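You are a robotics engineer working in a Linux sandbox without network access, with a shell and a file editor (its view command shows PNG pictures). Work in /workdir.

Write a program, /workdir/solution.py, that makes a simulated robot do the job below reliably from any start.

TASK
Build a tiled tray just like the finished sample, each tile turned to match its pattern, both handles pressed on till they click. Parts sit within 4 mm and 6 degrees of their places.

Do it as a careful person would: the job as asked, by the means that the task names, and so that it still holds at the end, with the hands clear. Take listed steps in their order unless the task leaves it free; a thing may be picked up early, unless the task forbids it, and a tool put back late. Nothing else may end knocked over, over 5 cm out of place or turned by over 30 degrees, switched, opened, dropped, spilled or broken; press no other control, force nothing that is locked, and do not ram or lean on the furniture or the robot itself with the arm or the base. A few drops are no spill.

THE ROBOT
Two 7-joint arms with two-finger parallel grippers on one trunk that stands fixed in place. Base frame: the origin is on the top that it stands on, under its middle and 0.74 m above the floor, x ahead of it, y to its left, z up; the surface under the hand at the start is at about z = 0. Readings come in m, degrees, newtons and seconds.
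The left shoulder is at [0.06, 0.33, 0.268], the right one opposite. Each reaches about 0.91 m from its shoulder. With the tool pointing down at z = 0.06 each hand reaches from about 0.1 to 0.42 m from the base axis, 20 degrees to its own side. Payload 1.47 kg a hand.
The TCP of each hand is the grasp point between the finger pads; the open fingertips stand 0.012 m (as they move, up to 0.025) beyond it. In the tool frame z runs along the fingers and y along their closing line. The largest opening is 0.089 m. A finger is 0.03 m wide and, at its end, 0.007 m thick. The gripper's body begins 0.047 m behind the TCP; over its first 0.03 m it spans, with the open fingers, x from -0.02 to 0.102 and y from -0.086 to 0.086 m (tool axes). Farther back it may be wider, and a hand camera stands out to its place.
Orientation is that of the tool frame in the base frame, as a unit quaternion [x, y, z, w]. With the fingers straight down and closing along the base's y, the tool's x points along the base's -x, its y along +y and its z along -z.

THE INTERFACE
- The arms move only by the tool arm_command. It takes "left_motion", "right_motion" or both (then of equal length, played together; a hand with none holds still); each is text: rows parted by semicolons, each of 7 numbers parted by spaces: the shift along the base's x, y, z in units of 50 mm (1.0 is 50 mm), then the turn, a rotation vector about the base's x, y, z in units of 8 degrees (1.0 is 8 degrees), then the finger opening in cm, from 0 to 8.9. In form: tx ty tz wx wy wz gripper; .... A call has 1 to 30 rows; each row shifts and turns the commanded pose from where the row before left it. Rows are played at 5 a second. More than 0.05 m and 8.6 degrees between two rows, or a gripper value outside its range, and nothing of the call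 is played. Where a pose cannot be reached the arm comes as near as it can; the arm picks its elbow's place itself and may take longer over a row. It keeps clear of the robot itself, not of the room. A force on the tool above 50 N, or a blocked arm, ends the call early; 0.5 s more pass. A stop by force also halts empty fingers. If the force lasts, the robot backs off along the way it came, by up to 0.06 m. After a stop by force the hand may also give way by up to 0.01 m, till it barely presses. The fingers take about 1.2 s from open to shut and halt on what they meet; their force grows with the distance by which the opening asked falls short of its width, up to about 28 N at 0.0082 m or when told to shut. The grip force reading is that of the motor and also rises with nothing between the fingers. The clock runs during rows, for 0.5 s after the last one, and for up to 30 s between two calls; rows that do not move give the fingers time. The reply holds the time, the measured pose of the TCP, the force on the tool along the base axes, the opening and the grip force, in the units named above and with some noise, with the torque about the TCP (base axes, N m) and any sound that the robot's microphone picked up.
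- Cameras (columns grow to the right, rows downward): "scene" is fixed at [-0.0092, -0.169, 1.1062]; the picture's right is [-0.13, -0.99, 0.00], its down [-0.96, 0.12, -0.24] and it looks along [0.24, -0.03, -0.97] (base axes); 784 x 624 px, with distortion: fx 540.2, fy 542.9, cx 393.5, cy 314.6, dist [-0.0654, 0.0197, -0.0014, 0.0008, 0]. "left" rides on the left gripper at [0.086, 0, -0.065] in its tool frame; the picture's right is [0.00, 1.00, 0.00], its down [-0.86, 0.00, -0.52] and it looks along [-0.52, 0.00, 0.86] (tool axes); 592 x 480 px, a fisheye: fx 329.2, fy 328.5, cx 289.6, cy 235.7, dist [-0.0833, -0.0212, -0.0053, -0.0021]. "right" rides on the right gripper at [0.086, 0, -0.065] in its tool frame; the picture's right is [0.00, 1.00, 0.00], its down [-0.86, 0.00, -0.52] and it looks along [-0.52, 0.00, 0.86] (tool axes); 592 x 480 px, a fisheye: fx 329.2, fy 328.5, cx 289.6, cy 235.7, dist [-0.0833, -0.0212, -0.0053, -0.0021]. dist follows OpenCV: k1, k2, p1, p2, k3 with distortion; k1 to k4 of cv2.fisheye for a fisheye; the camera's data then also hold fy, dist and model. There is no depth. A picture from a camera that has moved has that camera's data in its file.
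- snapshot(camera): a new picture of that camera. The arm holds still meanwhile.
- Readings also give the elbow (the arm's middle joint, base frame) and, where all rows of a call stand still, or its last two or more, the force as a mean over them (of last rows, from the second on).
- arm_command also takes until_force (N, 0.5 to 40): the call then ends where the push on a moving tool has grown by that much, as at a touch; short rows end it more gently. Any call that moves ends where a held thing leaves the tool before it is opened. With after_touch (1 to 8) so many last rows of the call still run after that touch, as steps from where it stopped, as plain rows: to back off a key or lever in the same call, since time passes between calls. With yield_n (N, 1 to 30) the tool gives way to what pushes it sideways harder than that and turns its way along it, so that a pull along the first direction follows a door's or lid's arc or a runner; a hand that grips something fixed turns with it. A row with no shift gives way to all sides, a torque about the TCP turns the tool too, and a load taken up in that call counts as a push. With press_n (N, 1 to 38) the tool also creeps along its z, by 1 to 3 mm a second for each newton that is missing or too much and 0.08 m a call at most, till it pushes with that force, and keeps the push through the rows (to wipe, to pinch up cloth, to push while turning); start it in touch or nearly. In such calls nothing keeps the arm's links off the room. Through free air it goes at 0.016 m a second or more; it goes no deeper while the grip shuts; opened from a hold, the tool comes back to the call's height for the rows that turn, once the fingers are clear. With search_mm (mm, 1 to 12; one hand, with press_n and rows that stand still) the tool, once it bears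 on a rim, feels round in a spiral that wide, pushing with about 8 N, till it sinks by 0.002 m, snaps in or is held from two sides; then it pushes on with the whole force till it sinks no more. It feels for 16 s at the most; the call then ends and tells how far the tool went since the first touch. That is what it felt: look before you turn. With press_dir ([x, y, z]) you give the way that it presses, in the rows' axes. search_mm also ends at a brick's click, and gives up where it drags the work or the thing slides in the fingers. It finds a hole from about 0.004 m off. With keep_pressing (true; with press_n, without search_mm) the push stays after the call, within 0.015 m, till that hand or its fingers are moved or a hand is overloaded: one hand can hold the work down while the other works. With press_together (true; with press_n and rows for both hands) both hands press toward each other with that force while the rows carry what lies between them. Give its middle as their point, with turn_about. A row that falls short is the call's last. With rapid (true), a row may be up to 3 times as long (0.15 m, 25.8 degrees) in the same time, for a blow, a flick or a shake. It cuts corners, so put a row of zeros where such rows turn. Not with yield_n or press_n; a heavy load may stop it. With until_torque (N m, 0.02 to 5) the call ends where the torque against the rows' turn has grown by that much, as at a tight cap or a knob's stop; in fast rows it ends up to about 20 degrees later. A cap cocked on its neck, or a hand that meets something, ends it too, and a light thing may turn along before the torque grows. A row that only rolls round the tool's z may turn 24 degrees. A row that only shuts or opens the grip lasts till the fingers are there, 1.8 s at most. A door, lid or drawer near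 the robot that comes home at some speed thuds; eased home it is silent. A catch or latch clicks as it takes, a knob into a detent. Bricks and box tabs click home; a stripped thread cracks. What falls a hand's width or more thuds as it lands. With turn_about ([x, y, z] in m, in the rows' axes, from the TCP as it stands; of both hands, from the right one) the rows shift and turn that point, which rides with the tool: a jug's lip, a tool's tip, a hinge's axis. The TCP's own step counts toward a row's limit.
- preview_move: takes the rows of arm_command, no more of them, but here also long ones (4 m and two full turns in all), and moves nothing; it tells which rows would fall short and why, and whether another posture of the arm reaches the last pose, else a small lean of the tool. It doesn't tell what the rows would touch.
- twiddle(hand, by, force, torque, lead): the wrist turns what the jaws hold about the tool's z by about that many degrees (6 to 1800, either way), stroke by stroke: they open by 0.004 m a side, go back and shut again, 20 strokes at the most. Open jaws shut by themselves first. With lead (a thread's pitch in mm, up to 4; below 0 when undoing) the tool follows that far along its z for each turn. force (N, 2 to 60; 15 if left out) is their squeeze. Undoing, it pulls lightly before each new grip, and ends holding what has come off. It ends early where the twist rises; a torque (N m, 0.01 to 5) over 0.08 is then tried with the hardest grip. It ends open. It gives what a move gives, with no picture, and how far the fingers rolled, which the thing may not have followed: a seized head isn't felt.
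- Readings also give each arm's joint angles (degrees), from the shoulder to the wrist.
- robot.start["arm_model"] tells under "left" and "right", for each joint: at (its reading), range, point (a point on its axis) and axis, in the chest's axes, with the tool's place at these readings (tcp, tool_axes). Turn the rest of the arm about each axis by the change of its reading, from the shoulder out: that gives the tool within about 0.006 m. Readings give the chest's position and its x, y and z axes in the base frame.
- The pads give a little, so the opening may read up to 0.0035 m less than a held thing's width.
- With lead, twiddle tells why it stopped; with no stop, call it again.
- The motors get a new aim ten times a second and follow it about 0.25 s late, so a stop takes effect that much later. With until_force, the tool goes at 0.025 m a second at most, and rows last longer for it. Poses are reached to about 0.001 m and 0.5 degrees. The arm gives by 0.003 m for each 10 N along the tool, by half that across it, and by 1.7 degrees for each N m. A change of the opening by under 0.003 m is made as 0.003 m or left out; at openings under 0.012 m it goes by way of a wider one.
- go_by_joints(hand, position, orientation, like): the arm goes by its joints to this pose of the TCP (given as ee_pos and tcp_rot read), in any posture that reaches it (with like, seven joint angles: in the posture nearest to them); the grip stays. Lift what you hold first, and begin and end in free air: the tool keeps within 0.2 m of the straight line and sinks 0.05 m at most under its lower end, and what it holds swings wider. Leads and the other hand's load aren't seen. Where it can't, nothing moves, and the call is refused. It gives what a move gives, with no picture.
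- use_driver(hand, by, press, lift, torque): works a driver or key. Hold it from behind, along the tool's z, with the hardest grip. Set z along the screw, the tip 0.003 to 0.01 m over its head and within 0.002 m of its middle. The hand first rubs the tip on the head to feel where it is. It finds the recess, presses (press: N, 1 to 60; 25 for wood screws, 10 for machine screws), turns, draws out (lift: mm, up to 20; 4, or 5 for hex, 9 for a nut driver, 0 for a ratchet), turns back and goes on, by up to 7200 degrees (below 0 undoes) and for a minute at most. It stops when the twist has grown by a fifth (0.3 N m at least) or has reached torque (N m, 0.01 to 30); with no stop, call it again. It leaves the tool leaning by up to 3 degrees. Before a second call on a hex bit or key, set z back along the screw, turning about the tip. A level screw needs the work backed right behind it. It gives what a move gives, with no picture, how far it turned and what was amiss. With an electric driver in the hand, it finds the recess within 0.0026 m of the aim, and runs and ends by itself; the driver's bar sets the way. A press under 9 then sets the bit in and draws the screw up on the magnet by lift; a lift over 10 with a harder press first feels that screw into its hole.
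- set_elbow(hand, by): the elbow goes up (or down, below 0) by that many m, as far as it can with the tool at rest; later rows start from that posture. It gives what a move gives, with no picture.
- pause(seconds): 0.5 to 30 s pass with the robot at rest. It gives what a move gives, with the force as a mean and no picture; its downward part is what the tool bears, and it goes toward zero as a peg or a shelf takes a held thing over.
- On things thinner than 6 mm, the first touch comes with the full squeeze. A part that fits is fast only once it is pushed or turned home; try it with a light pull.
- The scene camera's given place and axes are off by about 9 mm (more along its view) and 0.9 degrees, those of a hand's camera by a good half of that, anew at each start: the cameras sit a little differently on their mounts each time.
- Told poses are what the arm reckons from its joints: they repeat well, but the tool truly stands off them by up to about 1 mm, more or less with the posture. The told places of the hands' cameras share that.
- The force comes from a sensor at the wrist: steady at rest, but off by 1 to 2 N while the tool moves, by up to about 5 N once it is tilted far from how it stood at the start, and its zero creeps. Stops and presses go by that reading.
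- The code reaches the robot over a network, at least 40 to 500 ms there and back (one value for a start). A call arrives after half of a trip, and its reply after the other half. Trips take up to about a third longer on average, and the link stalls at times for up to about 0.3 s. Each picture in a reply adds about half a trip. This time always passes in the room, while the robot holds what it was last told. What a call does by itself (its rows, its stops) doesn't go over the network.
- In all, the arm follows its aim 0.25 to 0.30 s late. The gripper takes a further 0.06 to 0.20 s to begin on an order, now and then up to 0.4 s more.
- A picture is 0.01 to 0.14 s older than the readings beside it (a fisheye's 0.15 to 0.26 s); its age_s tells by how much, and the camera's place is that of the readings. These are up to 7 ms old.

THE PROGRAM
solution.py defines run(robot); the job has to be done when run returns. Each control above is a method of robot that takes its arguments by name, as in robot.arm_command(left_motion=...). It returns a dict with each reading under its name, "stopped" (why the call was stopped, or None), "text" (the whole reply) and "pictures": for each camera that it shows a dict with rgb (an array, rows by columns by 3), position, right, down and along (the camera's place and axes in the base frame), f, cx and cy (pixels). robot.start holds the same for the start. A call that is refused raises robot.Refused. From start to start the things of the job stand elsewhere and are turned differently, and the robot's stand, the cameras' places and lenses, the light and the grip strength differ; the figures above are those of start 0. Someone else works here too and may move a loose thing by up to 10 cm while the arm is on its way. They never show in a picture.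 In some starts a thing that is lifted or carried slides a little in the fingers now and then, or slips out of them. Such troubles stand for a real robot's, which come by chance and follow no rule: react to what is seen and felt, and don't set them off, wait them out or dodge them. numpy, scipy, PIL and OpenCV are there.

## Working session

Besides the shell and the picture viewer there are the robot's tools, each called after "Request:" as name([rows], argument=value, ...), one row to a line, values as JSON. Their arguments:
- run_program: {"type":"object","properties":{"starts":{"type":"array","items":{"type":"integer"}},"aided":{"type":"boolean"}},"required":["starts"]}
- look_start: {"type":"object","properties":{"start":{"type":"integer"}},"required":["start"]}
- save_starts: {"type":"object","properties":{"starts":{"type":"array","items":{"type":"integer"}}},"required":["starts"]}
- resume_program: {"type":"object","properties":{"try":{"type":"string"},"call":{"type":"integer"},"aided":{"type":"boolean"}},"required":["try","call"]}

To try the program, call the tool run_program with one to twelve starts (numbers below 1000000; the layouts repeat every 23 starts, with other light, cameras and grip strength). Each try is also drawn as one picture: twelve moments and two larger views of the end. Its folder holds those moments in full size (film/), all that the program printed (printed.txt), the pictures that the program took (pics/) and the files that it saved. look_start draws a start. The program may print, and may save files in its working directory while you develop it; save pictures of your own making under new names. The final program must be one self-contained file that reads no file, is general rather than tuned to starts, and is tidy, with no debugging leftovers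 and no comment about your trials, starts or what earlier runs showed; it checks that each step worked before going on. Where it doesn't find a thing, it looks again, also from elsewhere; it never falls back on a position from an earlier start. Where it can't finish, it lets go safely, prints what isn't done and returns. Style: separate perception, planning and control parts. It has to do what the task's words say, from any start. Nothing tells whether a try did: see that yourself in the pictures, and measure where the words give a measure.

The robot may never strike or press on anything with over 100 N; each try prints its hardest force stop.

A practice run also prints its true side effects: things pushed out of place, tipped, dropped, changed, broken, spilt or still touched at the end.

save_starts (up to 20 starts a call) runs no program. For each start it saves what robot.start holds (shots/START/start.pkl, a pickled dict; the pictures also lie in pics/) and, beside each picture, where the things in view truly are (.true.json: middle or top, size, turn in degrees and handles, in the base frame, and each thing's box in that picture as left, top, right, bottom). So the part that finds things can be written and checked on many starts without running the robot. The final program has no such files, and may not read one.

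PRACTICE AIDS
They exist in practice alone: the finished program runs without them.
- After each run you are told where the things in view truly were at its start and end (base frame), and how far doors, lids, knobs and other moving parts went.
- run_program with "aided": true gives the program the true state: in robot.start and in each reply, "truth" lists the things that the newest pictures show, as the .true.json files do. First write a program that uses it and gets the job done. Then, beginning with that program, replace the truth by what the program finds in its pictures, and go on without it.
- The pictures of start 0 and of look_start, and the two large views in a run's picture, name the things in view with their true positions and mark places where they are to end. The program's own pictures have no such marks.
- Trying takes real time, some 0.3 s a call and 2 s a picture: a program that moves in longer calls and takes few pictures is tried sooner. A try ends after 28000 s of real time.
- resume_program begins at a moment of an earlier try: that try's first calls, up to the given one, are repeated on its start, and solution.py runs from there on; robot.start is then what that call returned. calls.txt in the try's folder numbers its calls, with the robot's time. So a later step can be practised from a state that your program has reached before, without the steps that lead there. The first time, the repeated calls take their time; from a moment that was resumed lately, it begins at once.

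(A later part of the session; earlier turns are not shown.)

```bash
cd /workdir; cat src/e_plan.py
```

```text
# ======================================================================================
# Planning: the tray, the grips and free places
# ======================================================================================

LIFT = 0.055            # parts are carried this far above their places
TILE_PITCH = 0.0505     # along the finished tray
SPACED_PITCH = 0.064    # leaves room for the fingers between the tiles of a row
ROW_PITCH = 0.0512


def raised(placement, height):
    return shift(z=height) @ placement


class Slot:
    """A place for one part, in the frame of the tray's bottom. The part is first set down at its start."""

    def __init__(self, kind, place, start=None):
        self.kind, self.place, self.part = kind, place, None
        self.start = place if start is None else start

    def holds(self, placement):
        """Whether a part with that pose sits here, or on the way here from the start."""
        nearest = self.place.copy()
        nearest[0, 3] = np.clip(placement[0, 3], *sorted((self.start[0, 3], self.place[0, 3])))
        off = min(norm(apply(nearest @ half_turn, self.kind.corners) - apply(placement, self.kind.corners)).max()
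                  for half_turn in symmetries(self.kind))
        return off < (9 if self.kind is HANDLE else 5.5) * MM


def symmetries(kind):
    return [np.eye(4)] if kind in TILES else [np.eye(4), turn(Z, np.pi)]


def tile_slot(column, row):
    """The sample's pattern: blue borders face outward, and the two halves of the flower face each other."""
    if row and abs(column) > 1:
        kind, yaw = CORNER, np.arctan2(row, np.sign(column)) - np.pi / 4
    elif row or abs(column) > 1:
        kind, yaw = BORDER, np.arctan2(row, 0 if row else column)
    else:
        kind, yaw = FLOWER, np.arctan2(0, -column)
    return Slot(kind, *(flat_pose(column * pitch, row * ROW_PITCH, 9 * MM, yaw) for pitch in (TILE_PITCH, SPACED_PITCH)))


class Tray:
    """The tray's bottom and the slots on it."""

    def __init__(self, bottom):
        self.bottom = bottom
        self.long_rails = [Slot(LONG_RAIL, shift(0, side * 84.5 * MM, 10 * MM)) for side in (1, -1)]
        self.short_rails, self.handles = ([Slot(kind, flat_pose(side * 109.5 * MM, 0, height, np.pi / 2)) for side in (1, -1)]
                                          for kind, height in ((SHORT_RAIL, 10 * MM), (HANDLE, 60 * MM)))
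        self.rows = [[tile_slot(column, row) for column in (-1.5, -0.5, 0.5, 1.5)] for row in (1, -1, 0)]
        self.tiles = [slot for row in self.rows for slot in row]
        self.slots = self.long_rails + self.tiles + self.short_rails + self.handles

    def parts(self):
        return [self.bottom] + [slot.part for slot in self.slots if slot.part]

    def woodwork(self):
        return [part for part in self.parts() if "wood" in part.kind.colour]

    def move(self, change):
        for part in self.parts():
            part.pose = change @ part.pose

    def local(self, part):
        return inverse(self.bottom.pose) @ part.pose

    def row_end(self, row, outward):
        """How far a row's tiles reach toward one end of the tray."""
        return max((outward * apply(self.local(slot.part), slot.kind.corners)[:, 0]).max() for slot in row)

    def column(self, placement):
        """The slots in the three rows that are level with a tile's start."""
        return [min(row, key=lambda slot: abs(slot.start[0, 3] - placement[0, 3])) for row in self.rows]

    def gap_for(self, slot):
        """The room that the outer rows leave for a tile of the middle row."""
        return sum(abs(apply(self.local(other.part), other.kind.corners)[:, 1]).min() for other in self.column(slot.start)[:2])


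class Grip:
    """A way to hold a part: the tool's pose in the part's frame, and the width between the fingers."""

    def __init__(self, roll, yaw, pitch, along, tip_height, width, cost):
        self.pose = turn(X, roll) @ turn(Z, yaw) @ tool_pose((along, 0, tip_height), 0, pitch) @ shift(z=-fingertip(width))
        self.width, self.cost, self.roll, self.along = width, cost, roll, along


SLANTS = (0, 14 * DEG, 24 * DEG)    # a slanting hand reaches nearer to its base and farther from it


@functools.lru_cache(None)
def grips_of(kind, slant):
    """Families of grips; in each, the same grip from deep to shallow.

    Rails and handles are best held with one end right under the camera, where it can be measured.
    """
    pitches = {slant, -slant}
    if kind in (*TILES, UPTURNED):
        top, rolls = kind.corners[:, 2].max(), (0, np.pi) if kind is UPTURNED else (0,)
        return [[Grip(roll, yaw, pitch, 0, top - depth * MM, kind.width, (7.5 - depth) / 2) for depth in (7.5, 6, 4.5, 3)]
                for roll, yaw, pitch in itertools.product(rolls, np.arange(4) * np.pi / 2, pitches)]
    best, families = 0.092 - kind.length / 2, []
    rolls = np.array([0, 90, -90, 180] + [95, -95, 83, -83, 107, -107, 30, -30, 60, -60] * (kind is HANDLE)) * DEG
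    for roll, yaw, pitch, aside in itertools.product(rolls, (0, np.pi), pitches, (0, -0.016, -0.032, -0.06, 0.016, 0.032, 0.06)):
        cost, upright = 40 * abs(aside), abs(np.sin(roll)) < 0.1
        if kind is not HANDLE:
            width, height = (kind.width, kind.height) if upright else (kind.height, kind.width)
            families.append([Grip(roll, yaw, pitch, best + aside, height / 2 - depth * MM, width, cost + (14 - depth) / 20)
                             for depth in (14, 8.5)])
        elif upright or abs(aside) < 0.04:
            families.append([Grip(roll, yaw, pitch, np.clip(best + aside, -0.05, 0.05), -depth * MM, 11 * MM, cost + (9 - depth) / 3)
                             for depth in (9, 6, 4.3, 3)])
    return families


def squared(held):
    """A part in the tool frame as the shut fingers leave it: midway between them and square to them."""
    side = held.pose[:3, abs(held.pose[1, :3]).argmax()]
    placement = pose(rotvec=unit(np.cross(side * np.sign(side[1]), Y)) * np.arccos(min(abs(side[1]), 1))) @ held.pose
    placement[:3, 3] = held.pose[:3, 3] * (1, 0, 1)
    return Part(held.kind, placement)


def part_spheres(part):
    """Small spheres along a part's edges, for checking the way on which it is carried."""
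    points = [apply(part.pose @ solid.frame, np.array(list(itertools.product(
        *(np.linspace(-half, half, int(half / 0.025) + 2) if half > 0.0075 else [0] for half in solid.half)))))
        for solid in part.kind.solids]
    return np.c_[np.vstack(points), np.full(sum(map(len, points)), 0.005)]


def suits_mounting(kind, grip):
    return kind in TILES or (grip.roll == 0 and kind.length / 2 + grip.along < 0.1)


def tool_tilt(tool):
    return np.pi - tilt_of(tool)


def finger_room(tool, openings, boxes):
    """How far the fingers' ends stay from some boxes and from the bench."""
    spheres = moved_spheres(tool, np.vstack([finger_spheres(opening) for opening in openings]))
    return (np.minimum(box_gaps(spheres[:, :3], *boxes).min(-1), spheres[:, 2]) - spheres[:, 3]).min()


def slacks_of(kind):
    """How much wider than a part the fingers may open, the safest first. A handle can be mistaken for its shadow."""
    return (0.026, 0.012, 0.007) if kind is HANDLE else (0.012, 0.007)


def pick_options(part, slant, slacks, grip_costs, others):
    """Ways to come down on a part with room for the fingers; grip_costs gives None for grips of no use."""
    boxes, options = boxes_of([other for other in others if other is not part]), []
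    for family in grips_of(part.kind, slant):
        tilt = tool_tilt(part.pose @ family[0].pose)
        if tilt > 28 * DEG:
            continue
        for grip, slack in itertools.product(family, slacks):
            tool = part.pose @ grip.pose
            if finger_room(tool, (grip.width, grip.width + slack), boxes) > 0 and grip_costs(grip) is not None:
                cramped = finger_room(raised(tool, 2 * MM), (grip.width + slack + 0.006,), boxes) < 0
                cost = grip.cost + grip_costs(grip) + 0.8 * (slack < 0.01) + cramped + 4 * tilt
                options.append(Reach([raised(tool, LIFT), tool], cost, part=part, grip=grip, opening=grip.width + slack,
                                     spare=gap_between(grip.pose, family[-1].pose)[0]))
                break
    return options


def over_the_tray(tray, tool):
    """A tool pose shifted till its camera looks out over the tray's edges: from outside, shadows blur them."""
    camera = inverse(tray.bottom.pose) @ tool @ NOMINAL_MOUNT
    ahead = abs(np.cross(camera[:3, 0], Z))[:2]
    inside = np.array([BOARD.length, BOARD.width]) / 2 - 0.04 + 0.028 * ahead
    step = np.clip(camera[:2, 3], -inside, inside) - camera[:2, 3]
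    return shift(*tray.bottom.pose[:3, :2] @ step) @ tool


def mount_options(tray, slot, held, width, others, room):
    """Ways to lower a held part, given with its pose in the tool frame, into a slot with that much room for the fingers.

    They begin with lookouts: a rail or a handle shows best beside the tray, and the tray from above it.
    """
    beside = shift(*0.035 * tray.bottom.pose[:3, :3] @ unit(slot.place[:3, 3] * (1, 1, 0)))
    options = []
    for half_turn in symmetries(slot.kind):
        place = slot.start @ half_turn
        tool = tray.bottom.pose @ place @ inverse(held.pose)
        across = slot.kind in TILES and abs(tool[:3, 1] @ tray.bottom.pose[:3, 0]) < 0.9
        if not across and finger_room(tool, (width, width + 0.006), boxes_of(others)) > room:
            above = raised(tool, LIFT)
            way = [over_the_tray(tray, above), above, tool]
            options.append(Reach(way, 0.0 if slot.kind in TILES else 1.5, place=place))
            if slot.kind not in TILES:
                options.append(Reach([beside @ above, *way], place=place))
    return options


class Pins:
    """Tool poses for a held rail or handle over its two pins, given the pose in which it is to sit on them.

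    End 0 is the one under the camera, and x points toward it. An offset (x, y of end 0, y of end 1) and
    two heights say where the holes are, counted from the tops of their pins.
    """

    def __init__(self, seat, held):
        self.span, self.mouth, self.length = {LONG_RAIL: (0.219, -0.01, PIN_TOP), SHORT_RAIL: (0.169, 0.0, PIN_TOP - 0.01),
                                              HANDLE: (0.169, -0.04, PIN_TOP - 0.02)}[held.kind]
        hole = turn(Z, np.pi * (held.pose[0, 0] < 0)) @ shift(self.span / 2, 0, self.mouth)
        self.top, self.in_hole = seat @ hole @ shift(z=self.length), inverse(held.pose @ hole)

    def tool(self, offset, heights):
        near, far = np.c_[[offset[0]] * 2, offset[1:], heights]
        return self.top @ pose(near, np.cross(X, near - far) / self.span) @ self.in_hole

    def hole(self, tool, end):
        """Where one hole is for a pose of the tool."""
        along = end * self.span * X
        return apply(inverse(self.top) @ tool @ inverse(self.in_hole), -along) + along

    def correct(self, near, far):
        """Takes it that the holes were level with the pins' tops when they seemed to be at these heights."""
        self.in_hole = pose((near - self.mouth) * Z, Y * (far - near) / self.span) @ shift(z=self.mouth) @ self.in_hole

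    def levers(self):
        """How far each hole lies ahead of the fingers."""
        return np.array([0, -self.span]) - self.in_hole[0, 3]

    def pivot(self, end, height):
        """Takes it that the part has turned between the fingers, so that one hole meets its pin at that height."""
        self.correct(*height * self.levers() / self.levers()[end])


class PinSearch:
    """Weighted guesses at the offset for which the holes truly line up with the pins. Each dip narrows them down."""

    PLAY = 0.95 * MM

    def __init__(self, kind, chance):
        too_short, spread = (1.4, 0.85) if kind is HANDLE else (0.6, 0.65)    # the end seems so to the camera above it
        x, y, skew = chance.standard_t(4, (3, 4000)) * [[spread], [0.55], [0.75]]
        self.chance, self.guesses, self.weights = chance, np.c_[x - too_short, y, y + skew] * MM, np.ones(len(x))

    def takes(self, spots, end):
        """For each guess, how likely a hole at some spots is to take its pin."""
        off = norm(spots[..., None, :] - self.guesses[:, [0, 1 + end]])
        return 0.5 + 0.5 * np.tanh((self.PLAY - off) / (0.3 * MM))

    def likeliest(self, end):
        """The best offset to try for one end; the far one is tried with the near one on its pin."""
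        offsets = self.chance.choice(self.guesses, 300, p=self.weights / self.weights.sum())
        if end == 0:
            offsets[:, 2] = offsets[:, 1]
        chances = np.prod([self.takes(offsets[:, [0, 1 + each]], each) for each in range(end + 1)], 0)
        return offsets[np.argmax(chances @ self.weights)]

    def note(self, spot, end, sank):
        chances = self.takes(spot, end)
        self.weights *= 0.002 + chances if sank else (1.03, 1.15)[end] - chances

    def middle(self):
        return np.average(self.guesses, 0, self.weights)


def spiral(count):
    """Offsets in a plane that spread evenly outward from zero, each about 1.8 from its neighbours."""
    steps = np.arange(count)
    return np.sqrt(steps)[:, None] * np.c_[np.cos(2.4 * steps), np.sin(2.4 * steps)]


PASSING_SLACK = 0.02


def hands_apart(a, b, width):
    """Whether two hands can be on one part at once, with these poses in its frame."""
    hand = np.vstack([hand_spheres(width + PASSING_SLACK), finger_spheres(width + PASSING_SLACK)])
    return sphere_gaps(apply(a, hand[:, :3]), hand[:, 3], apply(b, hand[:, :3]), hand[:, 3]) > 0.008


def passing_options(held, grips, leftward, rack):
    """Ways to hold a part out in the air so that the other hand can take it with one of some grips."""
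    giving, options = inverse(held.pose), []
    for grip, end in itertools.product(grips, (1, -1)):
        across = unit((giving - grip.pose)[:3, 2] * (0, 1, 1)) * (1 if leftward else -1)
        level = np.eye(4)
        level[:3, :3] = end * X, across, np.cross(end * X, across)
        flatness = (level @ (giving + grip.pose))[2, 2] / 2
        if flatness > 0.1 or not hands_apart(giving, grip.pose, grip.width):
            continue
        for y, z in itertools.product((-0.1, -0.05, 0, 0.05), (0.11, 0.14, 0.17, 0.22)):
            meeting = shift(0.36, y, z) @ level
            given, taken = meeting @ giving, meeting @ grip.pose
            cost = grip.cost + flatness + 10 * z + 3 * abs(y) + 10 * max(y - rack.pose[1, 3], 0)
            options.append(Reach([given, given @ shift(z=-0.08)], cost, grip=grip, taking=[taken @ shift(z=-0.08), taken]))
    return options


def set_down_options(held, width, base, area, others, bottom):
    """Ways to leave a held part on a free bit of the bench round an arm's base, with the hand nearly upright."""
    lies = [Part(held.kind, turn(X, roll)).resting() for roll in (*rolls_of(held.kind), np.pi)]
    tool = min((lie.pose @ inverse(held.pose) for lie in lies), key=tool_tilt)
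    hand = moved_spheres(tool, np.vstack([hand_spheres(width + 0.008), finger_spheres(width), finger_spheres(width + 0.008)]))
    tool = raised(tool, max(0.8 * MM - (hand[:, 2] - hand[:, 3]).min(), 0))
    spine = np.linspace(-1, 1, 9)[:, None] * X * held.kind.length / 2
    boxes, tray_box, options = boxes_of(others), boxes_of([bottom]), []
    for place in grid(*(np.arange(low, high, 0.045) for low, high in area.T)).reshape(-1, 3):
        radius, heading = norm(place - base), angle_about(Z, X, place - base)
        for yaw in np.arange(8 if 0.27 < radius < 0.75 and norm(place) > 0.2 else 0) * np.pi / 4:
            spot = flat_pose(*place, heading + yaw)
            points = apply(spot, spine)
            room = min(box_gaps(points, *boxes).min(), (points[:, :2] - area[0]).min(), (area[1] - points[:, :2]).min())
            if room > held.kind.width / 2 + 0.035:
                cost = 3 * abs(radius - 0.38) + 20 * max(0.09 - room, 0) + 20 * max(0.12 - box_gaps(points, *tray_box).min(), 0)
                options.append(Reach([raised(spot @ tool, LIFT), spot @ tool], cost, spot=spot))
    return options


WORKING_POINTS = grid((-0.135, -0.07, 0, 0.07, 0.135), (-0.085, -0.04, 0.04, 0.085)).reshape(-1, 3)
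TRAY_COVER = grid(np.linspace(-0.1175, 0.1175, 13), np.linspace(-0.0925, 0.0925, 11)).reshape(-1, 3)


def cramping(points, fixtures):
    """By how much the hand lacks room when it works at some points, for each leading index."""
    points = points * (1, 1, 0)
    lacks = [0.072 - box_gaps(points + height * Z, *boxes_of(fixtures)).min(-1) for height in (0.07, 0.11)]
    lacks += [0.18 - norm(points)] + [0.225 - norm(points - (0.06, y, 0)) for y in (0.33, -0.33)]
    return np.maximum(np.max(lacks, axis=(0, -1)), 0)


def in_the_way(placements, part, margin):
    """Whether a part is within a margin of the tray's bottom at any of some poses."""
    points = np.vstack([apply(placement, TRAY_COVER) for placement in placements])
    heights = part.corners()[:, 2]
    return min(box_gaps(points * (1, 1, 0) + height * Z, *boxes_of([part])).min()
               for height in np.linspace(heights.min(), heights.max(), 4)) < margin


def roomier_place(bottom, fixtures, rack, loose):
    """A pose nearby to slide the tray's bottom to and the loose parts in its way; None if it would not be worth it."""
    steps = np.array(list(itertools.product(np.arange(-9, 10) * 0.01, np.arange(-8, 9) * 0.015, np.arange(-8, 9) * 9 * DEG)))
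    goals = np.array([shift(x, y) @ bottom.pose @ turn(Z, yaw) for x, y, yaw in steps])
    lacks = cramping(rotate(goals[:, None, :3, :3], WORKING_POINTS) + goals[:, None, :3, 3], fixtures)
    costs = 12 * lacks + norm(steps[:, :2]) + 0.12 * abs(steps[:, 2])
    best, least = None, costs[len(costs) // 2] - 0.06
    for index in np.argsort(costs):
        if costs[index] >= least:
            break
        way = [blend(bottom.pose, goals[index], share) for share in (0.25, 0.5, 0.75, 1)]
        if not in_the_way(way, rack, 0.006) and not in_the_way(way[-1:], rack, 0.025):
            blockers = [part for part in loose if in_the_way(way, part, 0.008)]
            if costs[index] + 0.04 * len(blockers) < least:
                best, least = (goals[index], blockers), costs[index] + 0.04 * len(blockers)
    return best
```

```bash
cd /workdir; cat src/f_hand.py src/g_cell.py
```

```text
# ======================================================================================
# Control: one hand
# ======================================================================================

WIDE_OPEN = 0.089


class Trouble(Exception):
    """A step did not work out."""


class Hand:
    """An arm with its gripper and camera."""

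    def __init__(self, robot, side, readings):
        self.robot, self.side, self.readings = robot, side, readings
        self.arm = Arm(side, robot.start["arm_model"][side])
        self.camera = Camera()
        self.aim, self.opening = self.tool, WIDE_OPEN   # what the robot was last told
        self.held, self.held_width = None, 0.0          # a Part, with its pose in the tool frame
        self.sounds = []

    def reading(self, name):
        return np.array(self.readings[f"{self.side}_{name}"], float)

    @property
    def tool(self):
        return pose(self.reading("ee_pos"), Rotation.from_quat(self.reading("tcp_rot")).as_rotvec())

    @property
    def posture(self):
        return self.reading("joint angles") * DEG

    @property
    def width(self):
        return float(self.reading("gripper_width"))

    @property
    def nodding_torque(self):
        """The torque about the line along which the fingers close."""
        return self.reading("torque") @ self.tool[:3, 1]

    def grips(self, width):
        return -5 * MM < self.width - width < 2 * MM

    def heard_click(self):
        """Whether something has clicked since this was last asked."""
        sounds, self.sounds = self.sounds, []
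        return any(word in sound for sound in sounds for word in ("snap", "click"))

    def spheres(self):
        held = [part_spheres(self.held)] if self.held else []
        return np.vstack([hand_spheres(self.width), finger_spheres(self.width)] + held)

    def _take_in(self, reply, aims):
        """Notes a reply, and how far along its aims the tool got. Gives the reason if it was stopped."""
        self.readings.update(reply)
        self.sounds += [str(reply["heard"])] if reply.get("heard") else []
        self.aim = aims[-1]
        row = re.search(r"row (\d+)", reply["stopped"] or "")
        if "is now the measured one" in reply["text"] or (reply["stopped"] and not row):
            self.aim = self.tool
        elif row:       # the aim falls back to where the tool is, but stays turned as in that row
            last = min(int(row[1]), len(aims) - 1)
            self.aim = pose(self.reading("ee_pos"), rotvec_of(blend(aims[last - 1], aims[last], 0.7)))
        if self.held and not self.grips(self.held_width):
            lost, self.held = self.held, None
            raise Trouble(f"a {lost.kind.name} is not in the {self.side} hand")
        return reply["stopped"]

    def view_of(self, picture):
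        return View(picture, self.camera, self.reading("ee_pos"), self.width)

    def look(self):
        return self.view_of(self.robot.snapshot(camera=self.side)["pictures"][self.side])

    def go(self, posture):
        """Goes straight in the joints to a posture. Tells whether the robot took the order."""
        goal = self.arm.tool_poses(posture)
        try:
            reply = self.robot.go_by_joints(hand=self.side, position=goal[:3, 3].tolist(), like=(posture / DEG).tolist(),
                                            orientation=Rotation.from_matrix(goal[:3, :3]).as_quat().tolist())
        except self.robot.Refused:
            return False
        if self._take_in(reply, [self.aim, goal]) or gap_between(self.tool, goal)[0] > 0.01:
            self.aim = self.tool
            raise Trouble(f"the {self.side} arm was stopped on its way: {reply['stopped']}")
        return True

    def play(self, goals, step, **options):
        """Takes the tool straight from pose to pose in rows of a step's length. Gives the reason if it was stopped."""
        aims = [self.aim]
        for start, goal in zip([self.aim, *goals], goals):
            distance, angle = gap_between(start, goal)
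            count = int(max(distance / step, angle / (350 * DEG * step))) + 1
            aims += [blend(start, goal, (row + 1) / count) for row in range(count)]
        for first in range(0, len(aims) - 1, 30):
            some = aims[first:first + 31]
            rows = [np.r_[(b - a)[:3, 3] / 0.05, rotvec_of(b @ inverse(a)) / (8 * DEG), self.opening * 100]
                    for a, b in zip(some, some[1:])]
            motion = ";".join(" ".join(f"{value:.5f}" for value in row) for row in rows)
            stopped = self._take_in(self.robot.arm_command(**{f"{self.side}_motion": motion}, **options), some)
            if stopped:
                return stopped
        return None

    def move(self, *goals, step=0.02):
        """Moves through free air. The rows are relative, so what the tool misses its goal by is made up for in the next move."""
        if abs(goals[-1] - self.aim).max() < 1e-5:
            return
        if self.play(goals, step) or gap_between(self.tool, goals[-1])[0] > 5 * MM:
            raise Trouble(f"the {self.side} hand does not get to where it should")
        distance, angle = gap_between(self.tool, self.aim)
        self.aim = pose(blend(self.aim, self.tool, 1 if distance > MM else 0.5)[:3, 3],
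                        rotvec_of(self.tool if angle > 0.35 * DEG else self.aim))

    def rise(self, height):
        self.play([raised(self.aim, min(height, 0.012)), raised(self.aim, height)], 0.02)

    def feel(self, goal, step, force):
        """Moves till the goal or till a touch. Gives the distance that is left."""
        way = unit((goal - self.aim)[:3, 3])
        self.play([goal], step, until_force=force)
        return (goal - self.tool)[:3, 3] @ way

    def open_to(self, opening):
        if abs(opening - self.opening) > MM:
            self.opening = opening
            self.play([self.aim], 0.02)

    def grasp(self, part, width):
        """Shuts on a part that lies between the fingers, which centres it and turns it square to them."""
        self.held, self.held_width = squared(Part(part.kind, inverse(self.tool) @ part.pose)), width
        self.open_to(max(width - 0.01, 0))

    def release(self, slack):
        """Opens a little. Gives the part as it was last held."""
        part, self.held = Part(self.held.kind, self.tool @ self.held.pose), None
        self.open_to(self.held_width + slack)
        return part


# ======================================================================================
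# Control: both hands at the bench, and keeping track of what lies on it
# ======================================================================================

PART_COUNTS = {LONG_RAIL: 2, SHORT_RAIL: 2, HANDLE: 2, CORNER: 4, BORDER: 6, FLOWER: 2}
CALIBRATION_LOOKS = [(.08, 0, .15), (.1, -.1, .3), (0, -.07, .15), (-.08, 0, .15), (-.1, .1, .3), (0, .06, .18), (0, 0, .15),
                     (-.1, -.1, .26), (.1, .1, .26), (-.06, -.06, .16), (.06, .06, .16), (0, -.12, .22), (0, 0, .2)]
SURVEY_POINTS = [(.26, .02), (.4, .02), (.2, -.27), (.42, -.27), (.45, -.5), (.42, -.7), (.17, -.68), (.2, -.48)]


class Cell:
    """The two hands, and what is known of the bench and the parts on it."""

    def __init__(self, robot):
        readings = dict(robot.start)
        self.left, self.right = self.hands = [Hand(robot, side, readings) for side in ("left", "right")]
        self.first_views = {hand: hand.view_of(robot.start["pictures"][hand.side]) for hand in self.hands}
        self.active, self.parking, self.refused = None, {}, []
        self.fixtures, self.rack, self.area = [], None, None
        self.tray, self.loose = None, []
        self.chance = np.random.default_rng(0)

    def other(self, hand):
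        return self.left if hand is self.right else self.right

    def parts(self):
        """The low things on the bench."""
        return ([self.rack] if self.rack else []) + (self.tray.parts() if self.tray else []) + self.loose

    def take_away(self, part):
        self.loose = [other for other in self.loose if other is not part]
        for slot in self.tray.slots:
            slot.part = None if slot.part is part else slot.part

    def scenery(self, view=None, hand=None):
        """All that may hide a thing, with what a hand carries."""
        carried = [Part(hand.held.kind, view.tool @ hand.held.pose)] if hand and hand.held else []
        return self.fixtures + [Part(PEDESTALS, np.eye(4))] + self.parts() + carried

    # ---- getting about

    def obstacles(self, hand):
        """What a hand has to keep clear of once it is given the bench."""
        other = self.other(hand)
        posture = self.parking_of(other) if other is self.active else other.posture
        return Obstacles(hand.arm, self.fixtures, self.parts(), other.arm.spheres(posture, other.spheres())[:2])

    def plan(self, hand, options, opening=None):
        """The best of some ways: through free air for the hand as it is or, with an opening, up close to the parts."""
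        spheres, margins = (hand.spheres(), WIDE_MARGINS) if opening is None else (hand_spheres(opening), 0.0)
        return best_reach(self.obstacles(hand), options, spheres, hand.posture, margins)

    def travel_to(self, hand, posture):
        for _ in range(8):
            routes = (plan_route(self.obstacles(hand), hand.posture, posture, hand.spheres(), margins, self.refused, bool(hand.held))
                      for margins in (WIDE_MARGINS, NARROW_MARGINS))
            route = next(filter(None, routes), None)
            if route is None:
                break
            while route and hand.go(route[0]):
                route.pop(0)
            if not route:
                return
            self.refused.append((hand.posture, route[0]))
        raise Trouble(f"no clear way for the {hand.side} arm")

    def parking_of(self, hand):
        """A posture that is up and out of the other hand's way."""
        if hand not in self.parking:
            outward = 1 if hand is self.left else -1
            options = [Reach([tool_pose(hand.arm.base + (0.3 * np.cos(heading), 0.3 * np.sin(heading), 0.3), heading + yaw)],
                             -2 * outward * heading)
                       for heading in outward * np.arange(0, 71, 10) * DEG for yaw in np.array([90, 180, 270]) * DEG]
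            reach = best_reach(Obstacles(hand.arm, self.fixtures, [], (MAST[:, :3], MAST[:, 3])), options, hand_spheres(WIDE_OPEN))
            if reach is None:
                raise Trouble(f"no place to park the {hand.side} hand")
            self.parking[hand] = reach.posture
        return self.parking[hand]

    def make_way_for(self, hand):
        if hand is not self.active:
            self.travel_to(self.other(hand), self.parking_of(self.other(hand)))
            self.active = hand

    def use(self, hand):
        """Gives the bench to a hand and makes its camera ready."""
        self.make_way_for(hand)
        if not hand.camera.calibrated:
            self.calibrate(hand)

    # ---- looking

    def look_at(self, hand, target, distance, unlike=()):
        """Takes a picture of a point from about that far, if it can from another side than some earlier views."""
        reach = self.plan(hand, viewing_options(target, distance, [yaw_of(view.tool) + np.pi for view in unlike]))
        if reach is None:
            raise Trouble(f"the {hand.side} hand cannot look at {np.round(target, 2)}")
        self.travel_to(hand, reach.posture)
        return hand.look()

    def find_rack(self):
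        """Finds the twelve tiles, and by them the rack and the bench's fixtures."""
        for hand, view in self.first_views.items():
            hand.camera.white = bench_colour([view])
        view = self.first_views[self.left]
        tiles = find_tiles(view, np.array([RACK_X, view.eye[1], TILE_ON_RACK]), 0.3)
        for attempt in range(8):
            middle = np.array([RACK_X, 0.3 - 0.1 * attempt, TILE_ON_RACK])
            if tiles:
                middle[1] = rack_middle(tiles)
                self.fixtures, self.rack = [Part(FIXTURES, shift(y=middle[1]))], Part(RACK, shift(y=middle[1]))
                self.area, self.loose = BENCH_TOP + (0, middle[1]), tiles
            if len(tiles) >= (12 if attempt < 3 else 10):
                return
            view = self.look_at(self.left, middle, 0.32, [view] if attempt else [])
            tiles = apart(find_tiles(view, middle, 0.3) + tiles, 0.04)
        raise Trouble(f"found {len(tiles)} of the twelve tiles")

    def calibrate(self, hand):
        """Looks at the tiles from all sides and from near and far, to find how the hand's camera sits."""
        tiles = [part for part in self.parts() if part.kind in TILES]
        centre = np.append(np.median([tile.pose[:2, 3] for tile in tiles], axis=0), TILE_ON_RACK)
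        toward = (hand.arm.base - centre)[:2]
        centre[:2] += unit(toward) * np.clip(norm(toward) - 0.5, 0, 0.08)
        views = []
        for x, y, distance in CALIBRATION_LOOKS:
            try:
                views.append(self.look_at(hand, centre + (x, y, 0), distance, views[-3:]))
            except Trouble:
                continue
            if len(views) >= 7:
                hand.camera.white = bench_colour(views + [self.first_views[hand]])
                hand.camera.calibrated = calibrate(hand.camera, views, centre)
                if hand.camera.calibrated:
                    return
        raise Trouble(f"could not calibrate the {hand.side} camera")

    def survey(self):
        """Finds the tray and all parts anew, looking from other sides while any is missing. Names what stays missing."""
        self.use(self.right)
        self.right.open_to(WIDE_OPEN)
        views, taken = [], {}
        for distance in (0.34, 0.28, 0.24):
            earlier, views = views, []
            looks = [("tray", self.tray.bottom.pose[:3, 3], 0.21)] * 2 if self.tray else []
            looks += [(point, apply(self.rack.pose, (*point, 0)), distance) for point in SURVEY_POINTS]
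            for name, target, away in looks:
                target = target + self.chance.uniform(-0.015, 0.015, 3) * (1, 1, 0)
                try:
                    views.append(self.look_at(self.right, target, away, taken.get(name, [])))
                    taken[name] = views[-1:]
                except Trouble:
                    continue
            missing = self.take_stock(views, earlier)
            if not missing or self.loose_of(UPTURNED):
                break
        return missing

    def take_stock(self, views, earlier):
        """Sorts what some pictures show into the tray's slots and the loose parts. Names what is missing."""
        self.loose = []
        if not self.find_tray(views):
            return [BOARD.name]
        tray = self.tray
        for slot in tray.tiles:
            slot.part = None
        for kind in (*RAILS, HANDLE):
            for part in find_shapes(views, kind, self.lacking(kind), self.area, self.scenery()):
                self.sort_in(part)
            for slot in tray.slots:
                if slot.kind is kind and self.lacking(kind):
                    slot.part = slot.part or self.part_in(slot, views)
        for tile in all_tiles(views + earlier, self.scenery()):
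            self.sort_in(tile)
        self.loose += find_shapes(views, UPTURNED, sum(map(self.lacking, TILES)), self.area, self.scenery())
        return [kind.name for kind in PART_COUNTS if self.lacking(kind)]

    def loose_of(self, *kinds):
        return [part for part in self.loose if part.kind in kinds]

    def lacking(self, kind):
        return max(PART_COUNTS[kind] - sum(part.kind is kind for part in self.parts()), 0)

    def sort_in(self, part):
        for slot in self.tray.slots:
            if slot.kind is part.kind and not slot.part and slot.holds(self.tray.local(part)):
                slot.part = part
                return
        self.loose.append(part)

    def find_tray(self, views):
        """Finds the tray as it is built so far, wherever it stands."""
        if self.tray is None:
            bottoms = find_shapes(views, BOARD, 1, self.area, self.scenery())
            self.tray = Tray(bottoms[0]) if bottoms else None
            return bool(bottoms)
        if self.fit_tray(views):
            return True
        woodwork, others = self.tray.woodwork(), [part for part in self.scenery() if part not in self.tray.parts()]
        anchor, fits = woodwork[:2][-1], []
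        for guess in footprint_guesses(views, Part(anchor.kind, shift(z=anchor.pose[2, 3])), self.area, others, 6):
            for half_turn in symmetries(anchor.kind):
                jump = guess.pose @ half_turn @ inverse(anchor.pose)
                change, match = fit_outlines(views, [Part(part.kind, jump @ part.pose) for part in woodwork], flat_doubt(4, 2.5), others)
                fits.append((match - 0.05 * abs(yaw_of(jump)), change @ jump))
        match, change = max(fits, key=lambda fit: fit[0], default=(0, None))
        if match > 0.6:
            self.tray.move(change)
        return match > 0.6

    def follow_tray(self, hand, view=None):
        """Brings the tray's pose up to date from where the hand is. An empty hand may leave for a better look."""
        views, posture = [view or hand.look()], hand.posture
        while not self.fit_tray(views[-1:], hand):
            if hand.held or len(views) == 3:
                raise Trouble("the tray is no longer where it was")
            views.append(self.look_at(hand, self.tray.bottom.pose[:3, 3], 0.2, views))
        if len(views) > 1:
            self.travel_to(hand, posture)

    def fit_tray(self, views, hand=None):
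        """Fits the tray where it is believed to be. Tells whether it is there."""
        bottom = self.tray.bottom.pose
        self.tray.move(flat_pose(*bottom[:2, 3], 8 * MM, yaw_of(bottom)) @ inverse(bottom))
        change, match = fit_outlines(views, self.tray.woodwork(), flat_doubt(2, 1), self.scenery(views[0], hand))
        if match > 0.6:
            self.tray.move(change)
        return match > 0.6

    def part_in(self, slot, views):
        """The part that the pictures show at a slot's start, or None."""
        expected = Part(slot.kind, self.tray.bottom.pose @ slot.start)
        doubt = Doubt((1.5, 1.5, 1.5), (1, 1, 2)) if slot.kind in TILES else Doubt((.5, .5, 2 if slot.kind is HANDLE else .3), (.2, .2, .2))
        part, match = fit_part(views, expected, doubt, [other for other in self.scenery() if other is not slot.part])
        return part if slot.holds(self.tray.local(part)) and match > good_match(slot.kind) else None

    def check_held(self, hand, view):
        """Finds how far a part has slid in the fingers, if need be in other light and against another ground."""
        views, posture = [view], hand.posture
        while (slid := self.measure_held(hand, views[-1])) is None:
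            if len(views) == 3:
                raise Trouble(f"the {hand.held.kind.name} does not sit in the fingers as it should")
            ground = blend(view.tool, self.tray.bottom.pose, len(views) / 2)[:3, 3] * (1, 1, 0)
            views.append(self.look_at(hand, ground, 0.22, views))
        if len(views) > 1:
            self.travel_to(hand, posture)
        return slid

    def measure_held(self, hand, view):
        """Finds how a part sits in the fingers. Tells how far it has slid, or None if it is not seen.

        Its depth shows poorly, so that is taken to be as gripped unless it has clearly sunk or slid.
        """
        kind, frame = hand.held.kind, view.tool @ shift(z=fingertip(hand.held_width) - 0.005)
        usual, wide = Doubt((3, 0.5, 0.3), (0.5, 1.5, 0.3), frame), Doubt((6, 0.5, 5), (2, 6, 0.5), frame)
        expected, others = Part(kind, view.tool @ hand.held.pose), self.scenery()
        free, free_match = fit_part([view], expected, wide, others)
        part, match = fit_part([view], expected, usual, others)
        slides = free.corners() - expected.corners()
        slid = (norm(slides).max() > 6 * MM or slides[:, 2].mean() < -1.8 * MM) if kind in TILES else norm(slides).max() > 14 * MM
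        if free_match > good_match(kind) and (slid or match < 0.5):
            part = fit_part([view], free, wide, others)[0]
        elif match < 0.5:
            return None
        hand.held.pose = inverse(view.tool) @ part.pose
        return norm(part.corners() - expected.corners()).max()
```

```bash
cd /workdir; sed -n 1,300p src/h_build.py
```

```text
# ======================================================================================
# Control: the steps of the job
# ======================================================================================

FINGER_THICKNESS = 7 * MM
ROW_END = 99 * MM       # where the outer edge of a row is pushed to
# Places along a handle and forces in N; with no force given, the robot's own stop at 50 N ends the press.
HANDLE_PRESSES = [(0, 30), (0, 40), (0, None), (0.045, 40), (-0.045, 40), (0, None)]
MAX_STEPS = 120
MAX_SETBACKS = 18       # in a row, with no part mounted in between


class Builder:
    def __init__(self, cell):
        self.cell, self.chance = cell, cell.chance
        self.setbacks = 0       # since a part was last mounted
        self.failed_slides = 0
        self.clicked, self.pressed = [], []

    def hands_for(self, kind):
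        """The hands to try, the one nearer to the rack first for tiles."""
        cell = self.cell
        return [cell.left, cell.right] if kind in TILES and cell.rack.pose[1, 3] > 0.15 else [cell.right, cell.left]

    def ranked(self, options):
        """Some ways, the best first; after setbacks, chance has a say so that the same one is not tried again and again."""
        for option in options:
            option.cost += self.chance.uniform(0, 0.6 * min(self.setbacks, 5))
        return sorted(options, key=lambda option: option.cost)

    def plan(self, hand, options, opening):
        return self.cell.plan(hand, self.ranked(options), opening) if options else None

    # ---- taking and leaving

    def plan_pick(self, parts, grip_costs=lambda hand, grip: 0.0):
        """The hand that can best take one of some parts, and its way; None if there is none."""
        slacks = slacks_of(parts[0].kind)
        for slant, widest in itertools.product(SLANTS, range(len(slacks))):
            plans = []
            for rank, hand in enumerate(self.hands_for(parts[0].kind)):
                options = [option for part in parts for option in pick_options(
                    part, slant, slacks[widest:], functools.partial(grip_costs, hand), self.cell.parts())]
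                reach = self.plan(hand, options, max((option.opening for option in options), default=0))
                plans += [(reach.cost + 2 * rank, hand, reach)] if reach else []
            if plans:
                return min(plans, key=lambda plan: plan[0])[1:]
        return None

    def come_down(self, hand, goal, spare=0.0):
        """Lowers the empty fingers to a goal or, if they meet something, to no more than a spare distance above it."""
        hand.move(raised(goal, LIFT - 0.012), raised(goal, 0.022))
        for step in (4 * MM, 2 * MM):
            hand.feel(goal, step, 3)
            if gap_between(hand.tool, goal)[0] < 2 * MM:
                return
        if gap_between(hand.tool, goal)[0] > spare + MM:
            raise Trouble("the fingers met something on their way down")
        hand.rise(MM)

    def pick(self, hand, reach):
        cell, part = self.cell, reach.part
        cell.use(hand)
        hand.open_to(reach.opening)
        cell.travel_to(hand, reach.posture)
        views = [hand.look()]
        seen, match = fit_loose(views, part, cell.scenery())
        if match < good_match(part.kind):
            seen, match = fit_loose([cell.look_at(hand, part.pose[:3, 3], 0.2, views)], part, cell.scenery())
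            if match < good_match(part.kind):
                raise Trouble(f"a {part.kind.name} is no longer where it was")
            cell.travel_to(hand, reach.posture)
        part.pose = seen.pose
        self.come_down(hand, part.pose @ reach.grip.pose, reach.spare)
        cell.take_away(part)
        hand.grasp(part, reach.grip.width)
        hand.rise(LIFT)

    def set_down(self, hand, taker, reserved=()):
        """Leaves the held part on a free bit of the bench, where a hand will easily take it."""
        cell = self.cell
        cell.make_way_for(hand)
        options = set_down_options(hand.held, hand.held_width, taker.arm.base, cell.area, [*cell.scenery(), *reserved], cell.tray.bottom)
        options.sort(key=lambda option: option.cost + 3 * norm(option.spot[:2, 3] - hand.tool[:2, 3]))
        batches = (options[first:first + 60] for first in range(0, len(options), 60))
        reach = next(filter(None, (self.plan(hand, batch, hand.held_width + 0.008) for batch in batches)), None)
        if reach is None:
            raise Trouble(f"no free place for a {hand.held.kind.name}")
        cell.travel_to(hand, reach.posture)
        hand.move(raised(reach.poses[1], 0.025))
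        hand.feel(raised(reach.poses[1], -MM), 3 * MM, 5)
        cell.loose.append(hand.release(0.008))
        hand.move(hand.aim @ shift(z=-0.02), reach.poses[0])

    def pick_anyhow(self, parts):
        """Takes one of some parts with any hand and grip or, if none can be got at, a part beside them. Gives the hand."""
        cell = self.cell
        movable = cell.loose + [slot.part for slot in cell.tray.tiles if slot.part]
        beside = [other for other in movable if other not in parts
                  and box_gaps(part_spheres(other)[:, :3], *boxes_of(parts)).min() < 0.03]
        plan = self.plan_pick(parts) or (beside and self.plan_pick(beside))
        if not plan:
            raise Trouble(f"no hand can take a {parts[0].kind.name}")
        hand, reach = plan
        self.pick(hand, reach)
        cell.measure_held(hand, hand.look())
        return hand

    def shift_aside(self, parts, reserved=()):
        """Moves one of some parts out of the way."""
        hand = self.pick_anyhow(parts)
        self.set_down(hand, self.hands_for(hand.held.kind)[0], reserved)

    def pass_on(self, giver, grips):
        """Hands the held part over in the air to the other hand, which takes it with one of some grips."""
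        cell, taker, kind = self.cell, self.cell.other(giver), giver.held.kind
        for option in self.ranked(passing_options(giver.held, grips, giver is cell.right, cell.rack)):
            giving = cell.plan(giver, [option])
            taking = giving and best_reach(
                Obstacles(taker.arm, cell.fixtures, cell.parts(), giver.arm.spheres(giving.posture, np.zeros((0, 4)))[:2]),
                [Reach(option.taking)], hand_spheres(option.grip.width + PASSING_SLACK), taker.posture, WIDE_MARGINS)
            if taking:
                break
        else:
            raise Trouble(f"a {kind.name} cannot be passed from hand to hand")
        cell.active = None
        cell.travel_to(giver, giving.posture)
        taker.open_to(option.grip.width + PASSING_SLACK)
        cell.travel_to(taker, taking.posture)
        try:
            part = Part(kind, giver.tool @ giver.held.pose)
            if taker.feel(part.pose @ option.grip.pose, 5 * MM, 6) > 4 * MM:
                raise Trouble("the fingers met something on their way to the other hand")
            taker.grasp(part, option.grip.width)
        finally:
            leaver = giver if taker.held else taker
            leaver.held = None
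            leaver.open_to(leaver.width + PASSING_SLACK)
            leaver.move(leaver.aim @ shift(z=-0.08), step=0.01)
        cell.make_way_for(taker)

    def turn_upright(self, hand, grips):
        """Gets one of some grips on a held bar that lay on its side or its back, by way of the other hand."""
        held = hand.held
        between = [family[0] for family in grips_of(held.kind, 0) if abs(family[0].along) < 0.07
                   and round(abs(family[0].roll) / DEG) in (90, 180)
                   and any(hands_apart(family[0].pose, grip.pose, grip.width) for grip in grips)]
        self.pass_on(hand, between)
        self.pass_on(self.cell.other(hand), grips)

    def turn_face_up(self, tiles):
        """Takes one of some upturned tiles by its back, has the other hand take it by its face, and sets it down."""
        hand = self.pick_anyhow(tiles)
        if hand.held.kind is UPTURNED:
            self.pass_on(hand, [family[0] for family in grips_of(UPTURNED, 0) if family[0].roll])
            hand = self.cell.other(hand)
        self.set_down(hand, self.hands_for(CORNER)[0])

    def slide_tray(self, goal):
        """Takes hold of a rail that sits on its pins and slides the tray over the bench."""
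        cell, hand, tray = self.cell, self.cell.right, self.cell.tray
        self.failed_slides += 1
        cell.use(hand)
        options = [option for slot in tray.long_rails if slot.part for slant in SLANTS for option in pick_options(
            slot.part, slant, slacks_of(LONG_RAIL), lambda grip: 40 * abs(grip.along) - grip.cost, cell.parts())]
        for option in options:
            option.in_tray = inverse(tray.bottom.pose) @ option.poses[1]
            option.poses = [over_the_tray(tray, option.poses[0]), *option.poses, goal @ option.in_tray, raised(goal @ option.in_tray, LIFT)]
        reach = self.plan(hand, options, 0.028)
        if reach is None:
            raise Trouble("the tray cannot be slid to a roomier place")
        hand.open_to(reach.opening)
        cell.travel_to(hand, reach.posture)
        cell.follow_tray(hand)
        self.come_down(hand, tray.bottom.pose @ reach.in_tray)
        hand.open_to(0.006)
        if not hand.grips(reach.grip.width):
            raise Trouble("the tray's rail is not between the fingers")
        start = hand.aim
        way = [blend(tray.bottom.pose, goal, share) @ inverse(tray.bottom.pose) @ start for share in (0.25, 0.5, 0.75, 1)]
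        hand.play(way, 5 * MM, until_force=14)
        tray.move(hand.aim @ inverse(start))
        hand.open_to(0.022)
        hand.rise(LIFT)
        cell.follow_tray(hand, cell.look_at(hand, tray.bottom.pose[:3, 3], 0.22))
        self.failed_slides -= gap_between(tray.bottom.pose, goal)[0] < 0.01

    # ---- filling a slot

    def fill(self, slot):
        """Fetches a part and mounts it. One that cannot be mounted as it lies is turned upright or shifted to a better place."""
        cell = self.cell
        parts = cell.loose_of(slot.kind)

        @functools.lru_cache(None)
        def mounting_cost(hand, grip):
            options = suits_mounting(slot.kind, grip) and mount_options(
                cell.tray, slot, Part(slot.kind, inverse(grip.pose)), grip.width, cell.parts(), 0.2 * MM)
            reach = options and best_reach(cell.obstacles(hand), options, hand_spheres(grip.width + 0.006))
            return reach.cost if reach else None

        plan = self.plan_pick(parts, mounting_cost)
        if plan:
            self.pick(*plan)
            return self.mount(plan[0], slot)
        for slant, hand in itertools.product(SLANTS, self.hands_for(slot.kind)):
            deepest = (next((grip for grip in family if mounting_cost(hand, grip) is not None), None)
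                       for family in grips_of(slot.kind, slant))
            grips = list(filter(None, deepest))
            if not grips:
                continue
            holder = self.pick_anyhow(parts)
            if slot.kind in TILES or holder.held.kind is not slot.kind or holder.held.pose[2, 2] < -0.85:
                self.setbacks += 0.5
                return self.set_down(holder, hand)
            self.turn_upright(holder, grips) if holder is hand else self.pass_on(holder, grips)
            return self.mount(hand, slot)
        raise Trouble(f"the place of a {slot.kind.name} cannot be reached")

    def mount(self, hand, slot):
        cell = self.cell
        for _ in range(3):      # a part that has slid in the fingers calls for a new plan
            options = mount_options(cell.tray, slot, hand.held, hand.held_width, cell.parts(), -MM)
            reach = self.plan(hand, options, hand.held_width + 0.006)
            if reach is None:
                raise Trouble(f"the {slot.kind.name} cannot be brought to its place")
            cell.travel_to(hand, reach.posture)
            if self.take_bearings(hand, reach.poses[:-2]) < 8 * MM:
                break
        else:
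            raise Trouble(f"the {slot.kind.name} does not stay put in the fingers")
        self.lay_tile(hand, reach.place, reach.poses[:-2]) if slot.kind in TILES else self.slip_on_pins(hand, reach.place)
        hand.release(0.006)
        slot.part = Part(slot.kind, cell.tray.bottom.pose @ slot.start)
        hand.rise(LIFT)
        hand.move(reach.poses[-3])
        views = [hand.look()]
        cell.follow_tray(hand, views[0])
        slot.part = cell.part_in(slot, views) or cell.part_in(slot, [cell.look_at(hand, slot.part.pose[:3, 3], 0.2, views)])
        if slot.part is None:
            raise Trouble(f"the {slot.kind.name} does not sit in its place")
        self.setbacks = 0

    def take_bearings(self, hand, lookouts):
        """Measures the held part from the first lookout and the tray from the last. Tells how far the part has slid."""
        hand.move(lookouts[0])
        view = hand.look()
        slid = self.cell.check_held(hand, view)
        if len(lookouts) > 1:
            hand.move(lookouts[-1])
            view = hand.look()
        self.cell.follow_tray(hand, view)
        return slid

    def lay_tile(self, hand, place, lookouts):
        """Lowers a tile. One that belongs at a rail goes down a little way from it and is slid up to it."""
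        tray = self.cell.tray
        side = np.sign(np.round(place[1, 3], 2))
        run_up = 0 if tray.column(place)[2].part else 3 * MM * side
        for spread in np.linspace(-0.4, 1.6, 8).clip(0) * MM:
            aside = shift(0, self.chance.uniform(-spread, spread) - run_up, 0.3 * MM)
            goal = tray.bottom.pose @ aside @ place @ inverse(hand.held.pose)
            hand.move(raised(goal, LIFT - 0.012), raised(goal, 0.024))
            left = hand.feel(goal, 3 * MM, 3)
            if left < 6 * MM:
                if run_up:
                    clear = raised(goal, max(left, 0) + 0.8 * MM)
                    hand.play([clear, shift(*tray.bottom.pose[:3, 1] * (run_up + 1.2 * MM * side)) @ clear], 2 * MM)
                return
            hand.move(raised(goal, LIFT - 0.012))
            if self.take_bearings(hand, lookouts) > 14 * MM:
                break
        raise Trouble(f"the {hand.held.kind.name} does not go down into its place")

    def touch_pins(self, hand, pins):
        """Touches the tops of the pins beside the holes, since the camera cannot tell how high the part's ends hang."""
        def aim(*heights):
            return pins.tool(np.array([0, 5.5, 5.5]) * MM, np.array(heights) * MM)

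        hand.move(raised(aim(0, 0), LIFT - pins.length - 0.008))
        for end, start, goal in ((0, (9, 26), (-8, 9)), (1, (5, 12), (5, -12))):
            hand.move(aim(*start), step=8 * MM)
            if not hand.play([aim(*goal)], 0.7 * MM, until_force=2):
                raise Trouble(f"the {hand.held.kind.name} finds no pin under it")
            pins.correct(*np.eye(2)[end] * pins.hole(hand.tool, end)[2])
            hand.move(aim(*start), step=8 * MM)

    def dip(self, hand, pins, goal, end):
        """Lowers one end of the held part. Gives where its hole got to, and whether that went over the pin."""
        force, torque = np.clip(end * 0.27 / abs(pins.levers()[1]), 2, 3.2), hand.nodding_torque
        for _ in range(3):      # a stop above the pin's top or well below it comes from rubbing
            stopped = hand.play([goal], 0.7 * MM, until_force=force)
            hole = pins.hole(hand.tool, end)
            if not stopped or -3.5 * MM < hole[2] < 0.7 * MM:
                break
        borne_up = end == 1 and hand.nodding_torque - torque < -0.16
        return hole, hole[2] < -4.3 * MM and not borne_up

    def find_pin(self, hand, pins, search, end):
        """Dips one end of the held part at the likeliest place, again and again, till it sinks over its pin."""
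```

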